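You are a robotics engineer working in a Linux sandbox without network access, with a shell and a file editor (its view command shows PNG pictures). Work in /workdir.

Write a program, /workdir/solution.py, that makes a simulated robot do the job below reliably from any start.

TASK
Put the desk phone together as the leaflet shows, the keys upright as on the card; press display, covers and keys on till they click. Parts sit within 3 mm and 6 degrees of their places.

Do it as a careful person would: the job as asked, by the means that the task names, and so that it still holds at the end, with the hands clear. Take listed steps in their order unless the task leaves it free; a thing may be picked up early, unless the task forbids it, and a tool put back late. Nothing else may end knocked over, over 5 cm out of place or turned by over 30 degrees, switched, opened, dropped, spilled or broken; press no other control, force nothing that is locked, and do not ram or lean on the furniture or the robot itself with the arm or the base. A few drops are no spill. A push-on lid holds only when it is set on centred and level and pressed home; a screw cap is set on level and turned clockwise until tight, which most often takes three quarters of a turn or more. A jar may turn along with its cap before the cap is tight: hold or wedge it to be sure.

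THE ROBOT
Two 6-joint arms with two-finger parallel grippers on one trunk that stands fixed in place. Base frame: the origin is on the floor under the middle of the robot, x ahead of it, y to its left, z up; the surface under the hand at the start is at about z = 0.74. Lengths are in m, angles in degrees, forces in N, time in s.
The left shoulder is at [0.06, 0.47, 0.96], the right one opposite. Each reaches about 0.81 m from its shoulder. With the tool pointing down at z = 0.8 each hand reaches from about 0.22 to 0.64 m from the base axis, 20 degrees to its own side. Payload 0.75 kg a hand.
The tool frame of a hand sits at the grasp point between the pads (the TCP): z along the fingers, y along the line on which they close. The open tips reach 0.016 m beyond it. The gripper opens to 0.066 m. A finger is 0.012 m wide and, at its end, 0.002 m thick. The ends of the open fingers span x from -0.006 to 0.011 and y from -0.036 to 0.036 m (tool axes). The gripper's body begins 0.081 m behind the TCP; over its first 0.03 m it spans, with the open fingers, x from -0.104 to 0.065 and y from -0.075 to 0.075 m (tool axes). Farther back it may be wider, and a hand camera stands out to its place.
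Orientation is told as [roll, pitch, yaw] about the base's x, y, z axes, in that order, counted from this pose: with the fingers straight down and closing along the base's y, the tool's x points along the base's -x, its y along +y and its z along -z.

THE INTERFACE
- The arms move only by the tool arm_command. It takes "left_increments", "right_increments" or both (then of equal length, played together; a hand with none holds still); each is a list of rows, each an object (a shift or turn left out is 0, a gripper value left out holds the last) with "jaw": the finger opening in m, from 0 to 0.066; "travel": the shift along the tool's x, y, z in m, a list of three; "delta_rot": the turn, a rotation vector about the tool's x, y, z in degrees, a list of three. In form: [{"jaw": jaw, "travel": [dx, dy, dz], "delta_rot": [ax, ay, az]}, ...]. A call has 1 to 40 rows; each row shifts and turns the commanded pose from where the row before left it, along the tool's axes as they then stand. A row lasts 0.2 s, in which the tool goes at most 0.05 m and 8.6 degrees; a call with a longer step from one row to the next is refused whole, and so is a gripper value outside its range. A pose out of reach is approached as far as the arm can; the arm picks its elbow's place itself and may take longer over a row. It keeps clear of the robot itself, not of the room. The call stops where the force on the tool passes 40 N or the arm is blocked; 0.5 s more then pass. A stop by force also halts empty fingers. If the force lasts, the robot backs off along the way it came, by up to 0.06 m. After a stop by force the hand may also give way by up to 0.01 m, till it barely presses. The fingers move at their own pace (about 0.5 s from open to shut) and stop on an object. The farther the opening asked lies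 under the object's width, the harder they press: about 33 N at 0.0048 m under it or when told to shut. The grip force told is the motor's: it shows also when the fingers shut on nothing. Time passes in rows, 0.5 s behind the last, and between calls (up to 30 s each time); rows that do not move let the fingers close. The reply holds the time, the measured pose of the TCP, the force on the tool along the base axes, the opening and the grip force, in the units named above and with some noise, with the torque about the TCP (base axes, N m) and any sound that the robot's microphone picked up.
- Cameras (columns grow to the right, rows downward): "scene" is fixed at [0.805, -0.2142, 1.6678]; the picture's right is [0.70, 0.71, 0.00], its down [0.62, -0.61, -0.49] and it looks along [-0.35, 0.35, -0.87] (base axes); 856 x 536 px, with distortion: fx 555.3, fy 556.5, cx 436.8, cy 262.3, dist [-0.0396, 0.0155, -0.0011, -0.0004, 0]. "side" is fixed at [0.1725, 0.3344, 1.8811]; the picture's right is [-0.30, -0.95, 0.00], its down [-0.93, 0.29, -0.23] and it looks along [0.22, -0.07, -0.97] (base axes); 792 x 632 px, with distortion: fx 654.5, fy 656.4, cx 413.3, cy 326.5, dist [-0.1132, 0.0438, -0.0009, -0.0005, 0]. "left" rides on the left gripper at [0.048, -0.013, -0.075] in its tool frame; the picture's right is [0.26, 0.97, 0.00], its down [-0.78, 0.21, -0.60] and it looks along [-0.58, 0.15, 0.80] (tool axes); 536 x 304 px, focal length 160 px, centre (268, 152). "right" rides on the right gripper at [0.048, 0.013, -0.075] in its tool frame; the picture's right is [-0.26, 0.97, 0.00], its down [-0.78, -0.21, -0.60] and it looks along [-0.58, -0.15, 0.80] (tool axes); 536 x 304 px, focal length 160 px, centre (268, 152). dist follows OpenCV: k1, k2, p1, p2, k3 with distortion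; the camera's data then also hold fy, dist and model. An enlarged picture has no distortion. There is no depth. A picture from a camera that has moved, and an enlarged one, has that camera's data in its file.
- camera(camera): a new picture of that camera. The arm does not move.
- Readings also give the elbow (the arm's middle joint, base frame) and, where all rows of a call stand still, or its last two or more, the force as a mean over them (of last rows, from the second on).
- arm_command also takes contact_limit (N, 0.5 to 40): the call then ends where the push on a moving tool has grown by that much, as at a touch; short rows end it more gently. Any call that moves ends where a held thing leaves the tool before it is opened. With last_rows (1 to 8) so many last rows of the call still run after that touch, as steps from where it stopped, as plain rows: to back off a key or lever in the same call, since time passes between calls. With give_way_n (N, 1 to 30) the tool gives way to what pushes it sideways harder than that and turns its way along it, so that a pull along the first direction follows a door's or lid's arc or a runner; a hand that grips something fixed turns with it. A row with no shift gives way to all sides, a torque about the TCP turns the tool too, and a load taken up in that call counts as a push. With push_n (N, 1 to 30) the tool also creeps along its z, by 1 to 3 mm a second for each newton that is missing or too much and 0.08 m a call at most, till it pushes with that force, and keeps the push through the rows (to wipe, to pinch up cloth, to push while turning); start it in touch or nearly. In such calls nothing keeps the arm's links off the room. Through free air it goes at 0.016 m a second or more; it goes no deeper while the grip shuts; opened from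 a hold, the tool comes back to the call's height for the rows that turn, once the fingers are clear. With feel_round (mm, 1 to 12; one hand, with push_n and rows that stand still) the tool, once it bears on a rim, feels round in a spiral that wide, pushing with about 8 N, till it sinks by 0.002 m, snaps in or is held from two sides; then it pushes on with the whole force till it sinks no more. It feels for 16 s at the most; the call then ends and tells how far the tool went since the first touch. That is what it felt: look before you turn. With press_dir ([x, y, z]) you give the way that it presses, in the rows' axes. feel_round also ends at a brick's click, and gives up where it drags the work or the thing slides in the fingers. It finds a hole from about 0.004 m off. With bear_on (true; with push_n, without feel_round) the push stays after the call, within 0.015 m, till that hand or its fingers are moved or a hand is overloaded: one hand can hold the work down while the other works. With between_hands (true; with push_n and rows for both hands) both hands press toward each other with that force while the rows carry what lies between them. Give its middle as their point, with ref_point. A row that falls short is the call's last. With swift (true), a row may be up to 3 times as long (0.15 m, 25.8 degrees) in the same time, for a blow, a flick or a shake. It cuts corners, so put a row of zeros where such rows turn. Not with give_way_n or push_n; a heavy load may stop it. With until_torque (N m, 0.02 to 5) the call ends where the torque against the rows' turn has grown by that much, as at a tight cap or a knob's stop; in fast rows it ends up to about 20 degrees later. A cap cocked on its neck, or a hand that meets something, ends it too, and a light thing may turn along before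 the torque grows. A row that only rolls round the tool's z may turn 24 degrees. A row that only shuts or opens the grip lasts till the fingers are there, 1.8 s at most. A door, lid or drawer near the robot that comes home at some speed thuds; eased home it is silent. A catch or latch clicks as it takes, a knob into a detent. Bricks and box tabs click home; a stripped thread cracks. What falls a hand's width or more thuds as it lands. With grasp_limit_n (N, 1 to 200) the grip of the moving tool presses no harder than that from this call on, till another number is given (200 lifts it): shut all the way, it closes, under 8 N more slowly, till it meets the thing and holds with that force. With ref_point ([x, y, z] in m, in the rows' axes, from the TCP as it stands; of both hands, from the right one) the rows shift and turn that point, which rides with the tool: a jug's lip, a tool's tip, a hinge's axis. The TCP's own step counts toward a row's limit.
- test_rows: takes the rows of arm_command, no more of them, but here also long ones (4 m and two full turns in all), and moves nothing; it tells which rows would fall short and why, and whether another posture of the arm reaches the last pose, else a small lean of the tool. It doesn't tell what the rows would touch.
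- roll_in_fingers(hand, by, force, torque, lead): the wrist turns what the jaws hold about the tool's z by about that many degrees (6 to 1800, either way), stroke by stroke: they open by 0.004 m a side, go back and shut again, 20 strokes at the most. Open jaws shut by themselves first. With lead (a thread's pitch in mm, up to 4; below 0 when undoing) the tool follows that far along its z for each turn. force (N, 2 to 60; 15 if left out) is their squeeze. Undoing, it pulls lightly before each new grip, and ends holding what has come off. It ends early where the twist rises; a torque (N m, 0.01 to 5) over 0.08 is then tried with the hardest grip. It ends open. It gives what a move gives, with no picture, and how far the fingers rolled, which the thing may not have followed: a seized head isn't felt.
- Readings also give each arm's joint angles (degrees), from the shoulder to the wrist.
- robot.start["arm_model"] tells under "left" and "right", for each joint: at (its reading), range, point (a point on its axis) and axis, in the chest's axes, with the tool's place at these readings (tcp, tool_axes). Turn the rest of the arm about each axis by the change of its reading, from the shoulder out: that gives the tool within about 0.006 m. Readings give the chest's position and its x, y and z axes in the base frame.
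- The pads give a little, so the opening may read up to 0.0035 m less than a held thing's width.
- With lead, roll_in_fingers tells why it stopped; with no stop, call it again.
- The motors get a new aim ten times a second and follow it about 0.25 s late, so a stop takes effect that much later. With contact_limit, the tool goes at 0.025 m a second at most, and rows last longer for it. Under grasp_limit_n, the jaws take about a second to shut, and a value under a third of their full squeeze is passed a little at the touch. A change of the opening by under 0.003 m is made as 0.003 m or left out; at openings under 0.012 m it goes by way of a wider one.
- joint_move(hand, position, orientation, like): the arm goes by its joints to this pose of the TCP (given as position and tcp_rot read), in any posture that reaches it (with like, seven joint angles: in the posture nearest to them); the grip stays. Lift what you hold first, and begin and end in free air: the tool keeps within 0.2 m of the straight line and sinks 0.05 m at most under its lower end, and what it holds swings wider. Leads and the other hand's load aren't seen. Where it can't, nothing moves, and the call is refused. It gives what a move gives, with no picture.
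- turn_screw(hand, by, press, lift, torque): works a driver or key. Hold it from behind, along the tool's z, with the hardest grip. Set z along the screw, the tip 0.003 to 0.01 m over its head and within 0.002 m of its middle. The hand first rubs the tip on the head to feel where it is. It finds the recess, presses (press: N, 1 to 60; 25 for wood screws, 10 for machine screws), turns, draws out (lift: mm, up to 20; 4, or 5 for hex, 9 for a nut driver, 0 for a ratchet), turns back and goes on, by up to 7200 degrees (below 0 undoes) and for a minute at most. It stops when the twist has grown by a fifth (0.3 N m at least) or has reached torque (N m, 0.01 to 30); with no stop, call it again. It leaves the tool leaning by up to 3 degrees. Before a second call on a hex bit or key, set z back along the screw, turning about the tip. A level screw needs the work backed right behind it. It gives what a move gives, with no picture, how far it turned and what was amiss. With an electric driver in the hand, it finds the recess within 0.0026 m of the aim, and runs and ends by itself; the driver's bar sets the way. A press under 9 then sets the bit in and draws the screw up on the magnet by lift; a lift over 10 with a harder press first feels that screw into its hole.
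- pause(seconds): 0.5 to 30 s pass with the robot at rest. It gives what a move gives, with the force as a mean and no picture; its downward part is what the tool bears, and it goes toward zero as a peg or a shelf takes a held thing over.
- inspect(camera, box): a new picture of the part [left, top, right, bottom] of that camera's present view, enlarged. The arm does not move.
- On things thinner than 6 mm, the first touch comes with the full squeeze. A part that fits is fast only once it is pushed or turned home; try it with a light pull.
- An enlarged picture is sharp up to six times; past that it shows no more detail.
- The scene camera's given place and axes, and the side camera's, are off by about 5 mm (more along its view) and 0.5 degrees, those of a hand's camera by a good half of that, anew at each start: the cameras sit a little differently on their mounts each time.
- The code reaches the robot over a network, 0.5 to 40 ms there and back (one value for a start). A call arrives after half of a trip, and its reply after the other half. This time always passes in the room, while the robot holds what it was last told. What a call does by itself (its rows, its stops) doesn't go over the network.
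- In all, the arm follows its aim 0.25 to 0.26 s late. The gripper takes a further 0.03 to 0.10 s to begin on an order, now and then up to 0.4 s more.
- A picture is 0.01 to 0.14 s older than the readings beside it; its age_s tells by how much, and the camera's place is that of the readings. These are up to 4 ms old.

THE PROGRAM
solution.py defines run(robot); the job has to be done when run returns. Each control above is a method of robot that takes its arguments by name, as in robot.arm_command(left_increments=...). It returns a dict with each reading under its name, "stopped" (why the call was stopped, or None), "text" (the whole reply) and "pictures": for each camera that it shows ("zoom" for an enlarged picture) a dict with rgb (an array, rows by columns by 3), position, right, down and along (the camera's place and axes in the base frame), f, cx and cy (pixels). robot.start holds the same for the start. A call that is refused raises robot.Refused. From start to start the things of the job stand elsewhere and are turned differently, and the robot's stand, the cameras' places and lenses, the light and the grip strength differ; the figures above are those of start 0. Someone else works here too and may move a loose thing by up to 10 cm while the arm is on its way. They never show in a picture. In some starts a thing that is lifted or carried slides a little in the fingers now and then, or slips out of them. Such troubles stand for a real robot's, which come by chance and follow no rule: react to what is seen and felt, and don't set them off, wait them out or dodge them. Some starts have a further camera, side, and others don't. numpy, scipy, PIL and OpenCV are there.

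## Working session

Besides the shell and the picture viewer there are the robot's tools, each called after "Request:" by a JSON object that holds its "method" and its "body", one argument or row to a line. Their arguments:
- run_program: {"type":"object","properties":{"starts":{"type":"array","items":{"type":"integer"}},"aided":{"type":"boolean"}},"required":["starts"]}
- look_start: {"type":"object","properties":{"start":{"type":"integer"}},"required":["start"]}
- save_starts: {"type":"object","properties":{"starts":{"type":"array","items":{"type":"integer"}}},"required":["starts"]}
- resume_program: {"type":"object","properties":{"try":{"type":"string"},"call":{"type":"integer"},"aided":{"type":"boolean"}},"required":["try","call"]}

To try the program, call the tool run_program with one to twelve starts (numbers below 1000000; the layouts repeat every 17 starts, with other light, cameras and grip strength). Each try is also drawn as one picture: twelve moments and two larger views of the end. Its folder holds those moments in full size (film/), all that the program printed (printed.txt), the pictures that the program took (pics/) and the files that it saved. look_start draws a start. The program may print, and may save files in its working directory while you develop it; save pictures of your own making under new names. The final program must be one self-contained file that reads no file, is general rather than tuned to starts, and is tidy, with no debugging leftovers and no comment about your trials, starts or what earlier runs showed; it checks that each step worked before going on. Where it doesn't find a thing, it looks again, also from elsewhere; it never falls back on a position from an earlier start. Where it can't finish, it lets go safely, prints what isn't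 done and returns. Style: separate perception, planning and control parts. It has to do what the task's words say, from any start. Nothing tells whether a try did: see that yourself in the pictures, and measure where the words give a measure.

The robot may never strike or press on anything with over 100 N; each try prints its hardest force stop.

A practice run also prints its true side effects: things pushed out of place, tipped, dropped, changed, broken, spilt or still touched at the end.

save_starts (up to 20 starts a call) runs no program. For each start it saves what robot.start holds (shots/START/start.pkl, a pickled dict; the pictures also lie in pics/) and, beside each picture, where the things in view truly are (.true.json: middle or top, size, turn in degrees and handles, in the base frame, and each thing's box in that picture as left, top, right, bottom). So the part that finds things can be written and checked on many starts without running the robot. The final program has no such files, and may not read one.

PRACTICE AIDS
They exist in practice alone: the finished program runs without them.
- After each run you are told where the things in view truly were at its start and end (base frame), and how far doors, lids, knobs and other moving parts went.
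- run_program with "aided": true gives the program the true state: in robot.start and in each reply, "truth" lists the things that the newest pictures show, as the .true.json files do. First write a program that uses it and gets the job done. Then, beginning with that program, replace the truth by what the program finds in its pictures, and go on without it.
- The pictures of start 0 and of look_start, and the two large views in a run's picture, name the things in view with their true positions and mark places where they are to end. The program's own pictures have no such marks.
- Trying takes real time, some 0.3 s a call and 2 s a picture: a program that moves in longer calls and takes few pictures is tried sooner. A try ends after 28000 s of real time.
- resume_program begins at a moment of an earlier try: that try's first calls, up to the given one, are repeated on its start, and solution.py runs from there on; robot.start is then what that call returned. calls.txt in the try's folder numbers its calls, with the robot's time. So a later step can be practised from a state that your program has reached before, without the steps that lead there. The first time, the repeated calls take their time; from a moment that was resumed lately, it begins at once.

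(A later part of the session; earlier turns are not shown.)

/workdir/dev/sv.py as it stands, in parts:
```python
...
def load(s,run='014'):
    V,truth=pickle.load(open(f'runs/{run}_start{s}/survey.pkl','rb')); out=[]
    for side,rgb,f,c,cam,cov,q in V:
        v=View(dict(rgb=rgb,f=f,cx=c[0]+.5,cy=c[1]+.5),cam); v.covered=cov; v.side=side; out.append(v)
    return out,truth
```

View /workdir/view/last_pics.png

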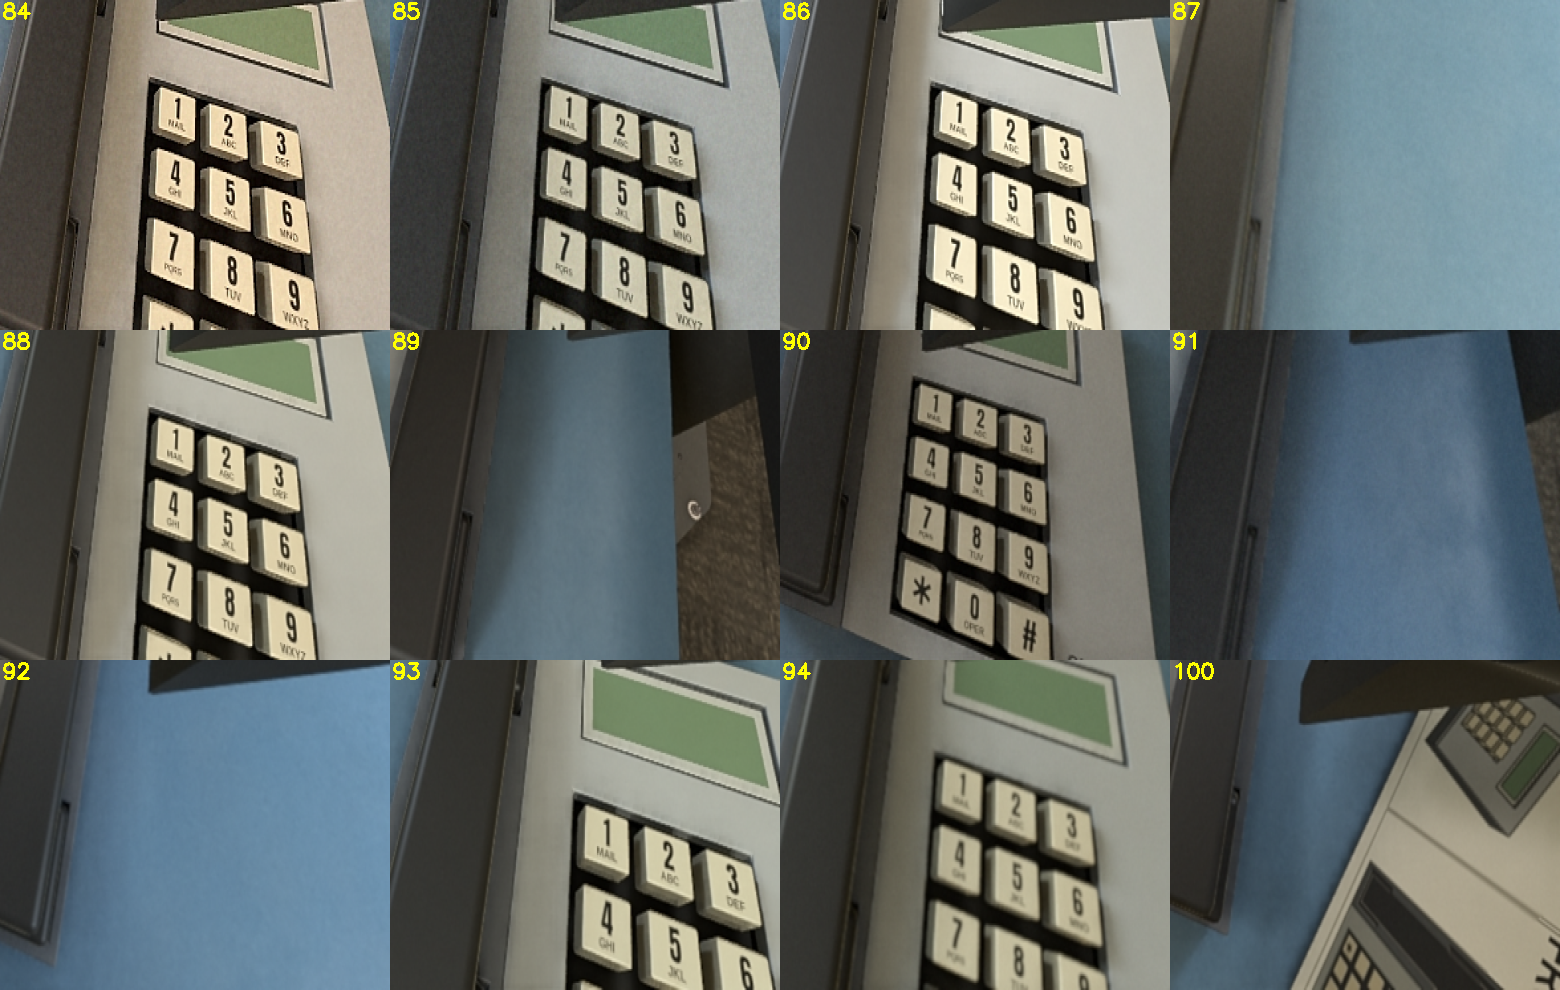

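```bash
cd /workdir; cat > /tmp/mont.py <<'E'
import glob,cv2,numpy as np,re,os,json
ims=[]
for s in [87,89,91,92,100,93]:
    fs=sorted(glob.glob(f'runs/050_start{s}/pics/*.png'),key=lambda f:int(os.path.basename(f).split('_')[0]))
    # last picture, and the last picture with much key-coloured area before the handset is fetched
    best=None
    for f in fs[-40:-1][::-1]:
        im=cv2.imread(f); hsv=cv2.cvtColor(im,cv2.COLOR_BGR2HSV)
        g=cv2.cvtColor(im,cv2.COLOR_BGR2GRAY)
        m=(hsv[...,0]>12)&(hsv[...,0]<40)&(hsv[...,1]>25)&(hsv[...,1]<120)&(g>140)
        n,lab,st,_=cv2.connectedComponentsWithStats(cv2.erode(m.astype(np.uint8),np.ones((5,5))))
        k=((st[1:,4]>g.size*0.003)&(st[1:,4]<g.size*0.03)).sum()
        if best is None or k>best[0]: best=(k,f)
    for f in (fs[-1],best[1]):
        im=cv2.resize(cv2.imread(f),(400,300),interpolation=cv2.INTER_AREA)
        cv2.putText(im,f'{s}:'+os.path.basename(f)[:-9],(2,18),0,0.6,(0,255,255),2); ims.append(im)
cv2.imwrite('view/last_pics.png',np.vstack([np.hstack(ims[i:i+4]) for i in (0,4,8)]))
E
python3 /tmp/mont.py
```

```text
(no output)
```

View /workdir/view/last_pics.png

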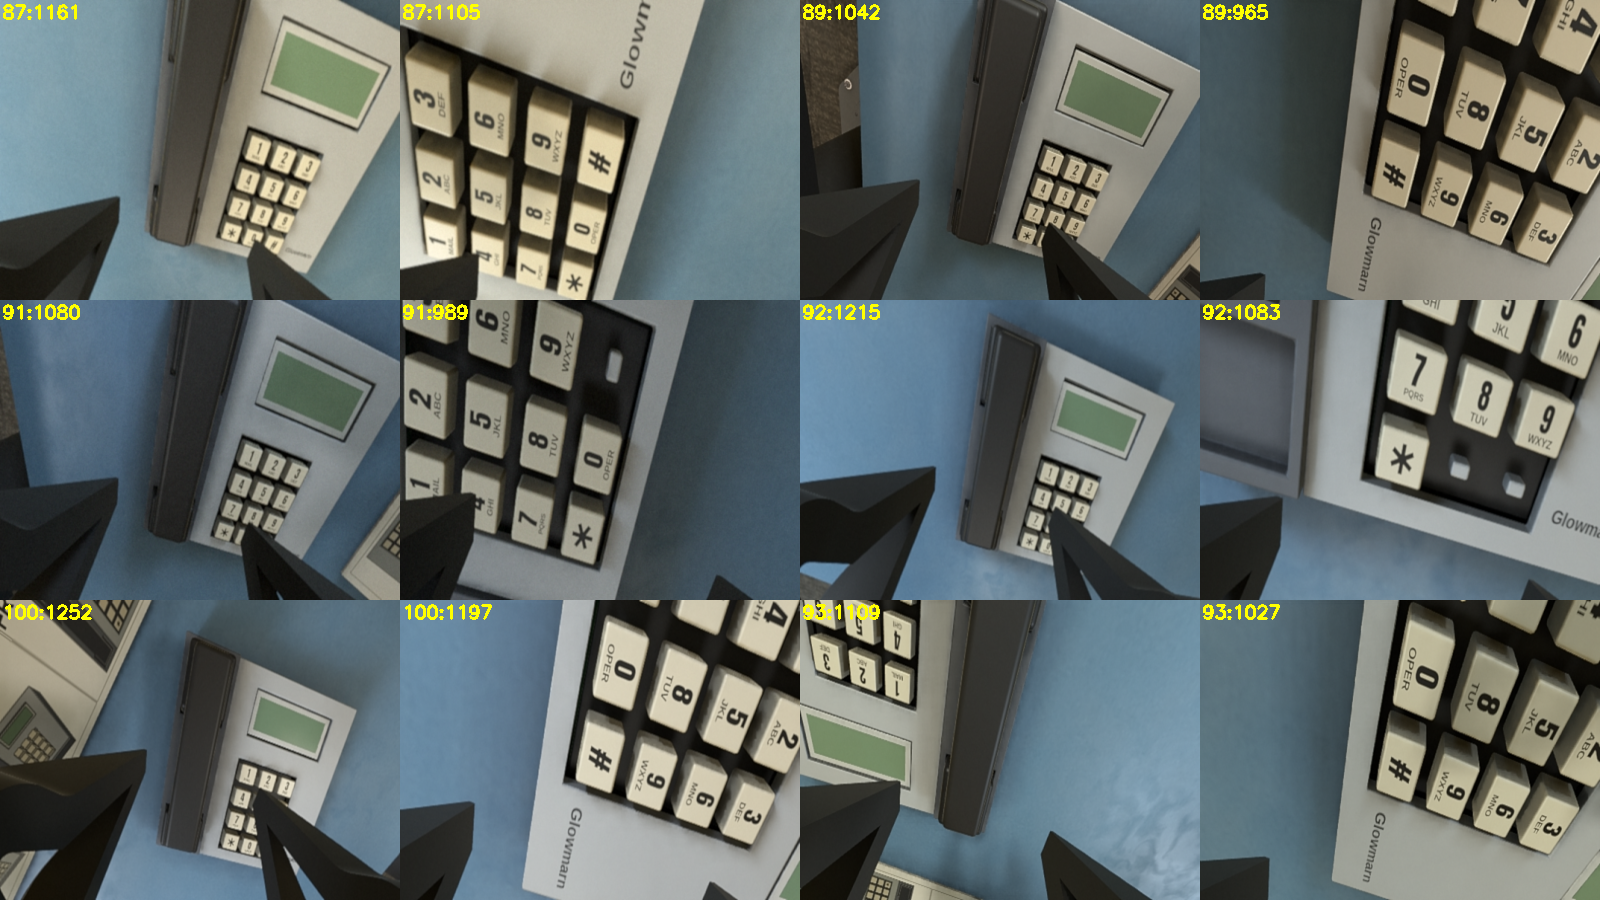

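```bash
cd /workdir; ls shots | head -30; python3 - <<'E'
import glob,json
for d in sorted(glob.glob('shots/*'),key=lambda x:int(x.split('/')[-1]) if x.split('/')[-1].isdigit() else -1)[:17]:
    fs=glob.glob(d+'/**/*scene*.true.json',recursive=True)
    if not fs: continue
    t=json.load(open(fs[0]))
    if d.endswith('/0') or d.endswith('/1'):
        print(json.dumps(t)[:1500])
    items=t if isinstance(t,list) else t.get('things',t)
    try:
        print(d,[(i['name'][:14],i.get('turn',i.get('turn_deg'))) for i in items if 'keycap' not in i['name']])
    except Exception as e: print(e)
E
grep -n -i "display\|plunger" src/c_parts.py
```

```text
0
1
10
11
12
13
14
15
16
2
3
4
5
6
7
8
9
{"time_s": 0.0, "things": [{"name": "phone tub", "centre": [0.445, 0.2, 0.752], "size": [0.21, 0.18, 0.024], "yaw": -90.0, "tilt": 0, "foot_top_z": [0.74, 0.764], "box": [389, 189, 534, 319]}, {"name": "circuit board", "centre": [0.324, 0.402, 0.751], "size": [0.145, 0.173, 0.023], "yaw": -91.0, "tilt": 0, "foot_top_z": [0.74, 0.763], "box": [436, 122, 541, 204]}, {"name": "phone speaker", "centre": [0.293, 0.285, 0.748], "size": [0.038, 0.038, 0.017], "yaw": 159.0, "tilt": 0, "foot_top_z": [0.74, 0.757], "box": [429, 171, 448, 191]}, {"name": "hook plunger", "centre": [0.349, -0.091, 0.757], "size": [0.022, 0.016, 0.035], "yaw": 50.0, "tilt": 0, "foot_top_z": [0.74, 0.775], "box": [303, 307, 317, 321]}, {"name": "spare handset", "centre": [0.577, -0.184, 0.758], "size": [0.046, 0.164, 0.036], "yaw": 139.0, "tilt": 0, "foot_top_z": [0.74, 0.776], "box": [297, 427, 403, 465]}, {"name": "phone display", "centre": [0.277, 0.184, 0.75], "size": [0.096, 0.036, 0.02], "yaw": -83.0, "tilt": 0, "foot_top_z": [0.74, 0.76], "box": [374, 181, 418, 227]}, {"name": "cradle cover", "centre": [0.342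, 0.621, 0.749], "size": [0.058, 0.18, 0.018], "yaw": 163.0, "tilt": 0, "foot_top_z": [0.74, 0.758], "box": [520, 91, 602, 134]}, {"name": "keypad cover", "centre": [0.541, 0.493, 0.746], "size": [0.152, 0.18, 0.013], "yaw": 90.0, "tilt": 0, "foot_top_z": [0.74, 0.753], "box": [538, 149, 655, 244]}, {"name": "eight keycap", "centre": [0.252, 0.102, 0.747], "size": [0.019, 0.016, 0.015], "yaw": 47
shots/0 [('phone tub', None), ('circuit board', None), ('phone speaker', None), ('hook plunger', None), ('spare handset', None), ('phone display', None), ('cradle cover', None), ('keypad cover', None)]
{"time_s": 0.0, "things": [{"name": "phone tub", "centre": [0.445, 0.25, 0.752], "size": [0.21, 0.18, 0.024], "yaw": -90.0, "tilt": 0, "foot_top_z": [0.74, 0.764], "box": [351, 236, 491, 348]}, {"name": "circuit board", "centre": [0.362, 0.461, 0.751], "size": [0.145, 0.173, 0.023], "yaw": -86.0, "tilt": 0, "foot_top_z": [0.74, 0.763], "box": [253, 308, 349, 429]}, {"name": "phone speaker", "centre": [0.517, 0.081, 0.748], "size": [0.038, 0.038, 0.017], "yaw": 155.0, "tilt": 0, "foot_top_z": [0.74, 0.757], "box": [498, 231, 520, 255]}, {"name": "hook plunger", "centre": [0.574, 0.314, 0.757], "size": [0.022, 0.016, 0.035], "yaw": 12.0, "tilt": 0, "foot_top_z": [0.74, 0.775], "box": [366, 224, 379, 241]}, {"name": "spare handset", "centre": [0.483, -0.152, 0.758], "size": [0.046, 0.164, 0.036], "yaw": 71.0, "tilt": 0, "foot_top_z": [0.74, 0.776], "box": [626, 193, 661, 286]}, {"name": "phone display", "centre": [0.304, 0.144, 0.75], "size": [0.096, 0.036, 0.02], "yaw": -94.0, "tilt": 0, "foot_top_z": [0.74, 0.76], "box": [467, 355, 528, 385]}, {"name": "cradle cover", "centre": [0.372, 0.679, 0.749], "size": [0.058, 0.18, 0.018], "yaw": -39.0, "tilt": 0, "foot_top_z": [0.74, 0.758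], "box": [115, 339, 226, 425]}, {"name": "keypad cover", "centre": [0.552, 0.492, 0.746], "size": [0.152, 0.18, 0.013], "yaw": 3.0, "tilt": 0, "foot_top_z": [0.74, 0.753], "box": [215, 209, 332, 314]}, {"name": "eight keycap", "centre": [0.632, 0.133, 0.747], "size": [0.019, 0.016, 0.015], "yaw": 165
shots/1 [('phone tub', None), ('circuit board', None), ('phone speaker', None), ('hook plunger', None), ('spare handset', None), ('phone display', None), ('cradle cover', None), ('keypad cover', None)]
shots/2 [('phone tub', None), ('circuit board', None), ('phone speaker', None), ('hook plunger', None), ('spare handset', None), ('phone display', None), ('cradle cover', None), ('keypad cover', None)]
shots/3 [('phone tub', None), ('circuit board', None), ('phone speaker', None), ('hook plunger', None), ('spare handset', None), ('phone display', None), ('cradle cover', None), ('keypad cover', None)]
shots/4 [('phone tub', None), ('circuit board', None), ('phone speaker', None), ('hook plunger', None), ('spare handset', None), ('phone display', None), ('cradle cover', None), ('keypad cover', None)]
shots/5 [('phone tub', None), ('circuit board', None), ('phone speaker', None), ('hook plunger', None), ('spare handset', None), ('phone display', None), ('cradle cover', None), ('keypad cover', None)]
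shots/6 [('phone tub', None), ('circuit board', None), ('phone speaker', None), ('hook plunger', None), ('spare handset', None), ('phone display', None), ('cradle cover', None), ('keypad cover', None)]
shots/7 [('phone tub', None), ('circuit board', None), ('phone speaker', None), ('hook plunger', None), ('spare handset', None), ('phone display', None), ('cradle cover', None), ('keypad cover', None)]
shots/8 [('phone tub', None), ('circuit board', None), ('phone speaker', None), ('hook plunger', None), ('spare handset', None), ('phone display', None), ('cradle cover', None), ('keypad cover', None)]
shots/9 [('phone tub', None), ('circuit board', None), ('phone speaker', None), ('hook plunger', None), ('spare handset', None), ('phone display', None), ('cradle cover', None), ('keypad cover', None)]
shots/10 [('phone tub', None), ('circuit board', None), ('phone speaker', None), ('hook plunger', None), ('spare handset', None), ('phone display', None), ('cradle cover', None), ('keypad cover', None)]
shots/11 [('phone tub', None), ('circuit board', None), ('phone speaker', None), ('hook plunger', None), ('spare handset', None), ('phone display', None), ('cradle cover', None), ('keypad cover', None)]
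shots/12 [('phone tub', None), ('circuit board', None), ('phone speaker', None), ('hook plunger', None), ('spare handset', None), ('phone display', None), ('cradle cover', None), ('keypad cover', None)]
shots/13 [('phone tub', None), ('circuit board', None), ('phone speaker', None), ('hook plunger', None), ('spare handset', None), ('phone display', None), ('cradle cover', None), ('keypad cover', None)]
shots/14 [('phone tub', None), ('circuit board', None), ('phone speaker', None), ('hook plunger', None), ('spare handset', None), ('phone display', None), ('cradle cover', None), ('keypad cover', None)]
shots/15 [('phone tub', None), ('circuit board', None), ('phone speaker', None), ('hook plunger', None), ('spare handset', None), ('phone display', None), ('cradle cover', None), ('keypad cover', None)]
shots/16 [('phone tub', None), ('circuit board', None), ('phone speaker', None), ('hook plunger', None), ('spare handset', None), ('phone display', None), ('cradle cover', None), ('keypad cover', None)]
4:    """Middle of a key stem on the board; row 0 lies next to the display."""
36:DISPLAY = Shape([box((96, 36), (0, 20), soft=1, foot=0.5)], [box((86, 27), (0, 20.2))], 2)
37:PLUNGER = Shape([box((22, 16), (0, 12), soft=1, foot=0.5),
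109:         shuts_in=("speaker", "plunger")),
112:    Kind("display", DISPLAY, (0.15, -0.38, 0.09), turns=2, seat=(29, 55, 11.3), entry=6.5, rest=2, grips=(
116:    Kind("plunger", PLUNGER, (-0.47, -1.18, -0.43), turns=2, seat=(-76, 20, 6), entry=6.3, sunk=3, grips=(
196:ORDER = ("board", "speaker", "plunger", "display", "cradle cover", "keypad cover",
```

```bash
cd /workdir; ls -t view | head -80 | tr '\n' ' '; ls view | grep -i -E "leaf|disp|plung"
```

```text
last_pics.png t.jpg a.jpg t.png t2.jpg fit_cradle.jpg fit_phone.jpg e4.jpg e8.jpg e2.jpg e13.jpg fit_spare_handset.jpg fit_keycap.jpg fit_phone_speaker.jpg fit_hook_plunger.jpg fit_phone_display.jpg fit_cradle_cover.jpg fit_keypad_cover.jpg fit_circuit_board.jpg fit_phone_tub.jpg g.jpg f.jpg rect.jpg small.jpg keypad_cover.jpg cradle_cover.jpg circuit_board.jpg phone_tub.jpg leaf.jpg sides.jpg scenes4.jpg scenes3.jpg scenes2.jpg scenes1.jpg scenes0.jpg fit_hook_plunger.jpg
fit_phone_display.jpg
leaf.jpg
```

```bash
cd /workdir; python3 - <<'E'
import glob,json
for s in range(17):
    fs=glob.glob(f'shots/{s}/**/*.true.json',recursive=True)
    y={}
    for f in fs:
        for i in json.load(open(f))['things']: y[i['name']]=i['yaw']
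    print(s,{k[:13]:v for k,v in y.items() if 'keycap' not in k})
E
sed -n 30,45p src/c_parts.py; sed -n 105,125p src/c_parts.py
```

```text
0 {'phone tub': -90.0, 'circuit board': -91.0, 'phone speaker': 159.0, 'hook plunger': 50.0, 'spare handset': 139.0, 'phone display': -83.0, 'cradle cover': 163.0, 'keypad cover': 90.0}
1 {'phone tub': -90.0, 'circuit board': -86.0, 'phone speaker': 155.0, 'hook plunger': 12.0, 'spare handset': 71.0, 'phone display': -94.0, 'cradle cover': -39.0, 'keypad cover': 3.0}
2 {'phone tub': -89.0, 'circuit board': -97.0, 'phone speaker': -126.0, 'hook plunger': 150.0, 'spare handset': -38.0, 'phone display': -92.0, 'cradle cover': -83.0, 'keypad cover': 0.0}
3 {'phone tub': -89.0, 'circuit board': 79.0, 'phone speaker': -2.0, 'hook plunger': -77.0, 'spare handset': -34.0, 'phone display': -4.0, 'cradle cover': -72.0, 'keypad cover': 7.0}
4 {'phone tub': 2.0, 'circuit board': -97.0, 'phone speaker': 14.0, 'hook plunger': 64.0, 'spare handset': -4.0, 'phone display': -96.0, 'cradle cover': 173.0, 'keypad cover': 0.0}
5 {'phone tub': -87.0, 'circuit board': -90.0, 'phone speaker': -75.0, 'hook plunger': 169.0, 'spare handset': -166.0, 'phone display': -89.0, 'cradle cover': 160.0, 'keypad cover': -178.0}
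6 {'phone tub': 0.0, 'circuit board': -92.0, 'phone speaker': -48.0, 'hook plunger': -147.0, 'spare handset': 18.0, 'phone display': 180.0, 'cradle cover': 179.0, 'keypad cover': 4.0}
7 {'phone tub': -89.0, 'circuit board': -90.0, 'phone speaker': 164.0, 'hook plunger': 13.0, 'spare handset': 103.0, 'phone display': -98.0, 'cradle cover': 166.0, 'keypad cover': 169.0}
8 {'phone tub': -90.0, 'circuit board': -89.0, 'phone speaker': 6.0, 'hook plunger': 43.0, 'spare handset': -90.0, 'phone display': -96.0, 'cradle cover': 103.0, 'keypad cover': -171.0}
9 {'phone tub': -90.0, 'circuit board': -87.0, 'phone speaker': 136.0, 'hook plunger': -152.0, 'spare handset': 168.0, 'phone display': -14.0, 'cradle cover': 26.0, 'keypad cover': 157.0}
10 {'phone tub': -94.0, 'circuit board': -93.0, 'phone speaker': -89.0, 'hook plunger': 123.0, 'spare handset': -169.0, 'phone display': 75.0, 'cradle cover': 136.0, 'keypad cover': 4.0}
11 {'phone tub': -86.0, 'circuit board': -12.0, 'phone speaker': -166.0, 'hook plunger': 36.0, 'spare handset': -140.0, 'phone display': -89.0, 'cradle cover': 9.0, 'keypad cover': 1.0}
12 {'phone tub': 93.0, 'circuit board': -98.0, 'phone speaker': 172.0, 'hook plunger': -110.0, 'spare handset': 84.0, 'phone display': -73.0, 'cradle cover': 48.0, 'keypad cover': -1.0}
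13 {'phone tub': -88.0, 'circuit board': -85.0, 'phone speaker': 102.0, 'hook plunger': -80.0, 'spare handset': -36.0, 'phone display': -47.0, 'cradle cover': -136.0, 'keypad cover': -4.0}
14 {'phone tub': -90.0, 'circuit board': -3.0, 'phone speaker': 143.0, 'hook plunger': -104.0, 'spare handset': 178.0, 'phone display': -131.0, 'cradle cover': 106.0, 'keypad cover': -102.0}
15 {'phone tub': -168.0, 'circuit board': -88.0, 'phone speaker': -41.0, 'hook plunger': 111.0, 'spare handset': 139.0, 'phone display': -116.0, 'cradle cover': -80.0, 'keypad cover': -2.0}
16 {'phone tub': -86.0, 'circuit board': -90.0, 'phone speaker': -141.0, 'hook plunger': 149.0, 'spare handset': -66.0, 'phone display': -86.0, 'cradle cover': -149.0, 'keypad cover': 22.0}
CRADLE_COVER = Shape([
    box((58, 180), (5, 18), soft=1.2, foot=0.5, step=HUE, hollows=(
        box((47.4, 49.6), (9, 19), (0, 58.1), soft=1.2, step=LIT),
        box((47.4, 37.5), (9, 19), (0, -64), soft=1.2, step=LIT),
        box((16.5, 11.3), (0, 19), (0, 20), soft=1.2, step=LIT)))],
    [box((35.6, 2.2), (0, 18), (0, -2.35 - 5 * i), weight=0.3) for i in range(8)])
DISPLAY = Shape([box((96, 36), (0, 20), soft=1, foot=0.5)], [box((86, 27), (0, 20.2))], 2)
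PLUNGER = Shape([box((22, 16), (0, 12), soft=1, foot=0.5),
                 box((14, 9), (12, 35), soft=1.4, foot=0)], spacing=1.2)
SPEAKER = Shape([cylinder(38, (0, 17), soft=1.4, foot=0.5)],
                [cylinder(32.8, (0, 17.2)), cylinder(10.5, (0, 17.2), weight=0.5)], 1.5)
KEY = Shape([box((19, 16), (0, 15), soft=1, foot=0.5)], spacing=0.9)
HANDSET = Shape([box((46, 47), (0, 22.6), (0, 58.5), soft=3.4),
                 box((46, 35), (0, 22.6), (0, -64.5), soft=3.4),
                 box((36, 158), (17.6, 32), soft=3.4, foot=0.5, weight=0.3)])

        Grip((52, 0, 10), 90, 48, 3.2), Grip((52, 0, 11), 90, 48, 2.5, 1), Grip((52, -30, 11), 90, 48, 2.5, 3),
        Grip((0, 25.3, 10), 0, 20.6, 3.5, 1)), press_at=(0, 23)),
    Kind("cradle cover", CRADLE_COVER, (-0.17, -0.28, -0.04), seat=(-76, 0, 19), entry=17, rest=2, feels=10, grips=(
        Grip((0, 0, 13), 90, 58, 5), *[Grip((0, y, 14.5), 90, 58, 3.5, 1 + abs(y) / 10) for y in (0, -25, 25)]),
         shuts_in=("speaker", "plunger")),
    Kind("handset", HANDSET, (-0.69, -0.35, -0.03), seat=(-76, 0, 29), entry=8, sunk=3.5, grips=(
        *[Grip((0, y, 27), 90, 36, 6.5, abs(y) / 10) for y in (0, -25, 20)],)),
    Kind("display", DISPLAY, (0.15, -0.38, 0.09), turns=2, seat=(29, 55, 11.3), entry=6.5, rest=2, grips=(
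        Grip((0, 0, 14), 0, 36, 6),)),
    Kind("speaker", SPEAKER, (-0.49, -0.34, -0.03), turns=12, seat=(-76, -28, 6), entry=4, sunk=2, grips=(
        Grip((0, 0, 12.5), 0, 38, 4), Grip((0, 0, 13.5), 0, 38, 3, 1))),
    Kind("plunger", PLUNGER, (-0.47, -1.18, -0.43), turns=2, seat=(-76, 20, 6), entry=6.3, sunk=3, grips=(
        Grip((0, 0, 28), 0, 9, 6, slack=7), Grip((0, 0, 28), 90, 14, 6, slack=4.5),
        Grip((0, 0, 31), 0, 9, 3, 3), Grip((0, 0, 31), 90, 14, 4, 3))),
    Kind("key", KEY, (0.29, -0.44, 0), entry=7.4, rest=2, grips=(
        Grip((0, 0, 11.5), 0, 16, 3.5, slack=8), Grip((0, 0, 11.5), 90, 19, 3.5, slack=6.5),
        Grip((0, 0, 12.3), 0, 16, 2.5, 1), Grip((0, 0, 12.3), 90, 19, 2.5, 1))),
)}
KEY_LAYOUT = "123456789*0#"
# The two signs look the same upside down but for a slight skew: its direction among the ink's third moments.
SIGN_SKEWS = {"*": {"nu30": -0.38, "nu12": 1}, "#": {"nu30": 1, "nu21": -0.7, "nu12": 0.3, "nu03": 0.8}}
```

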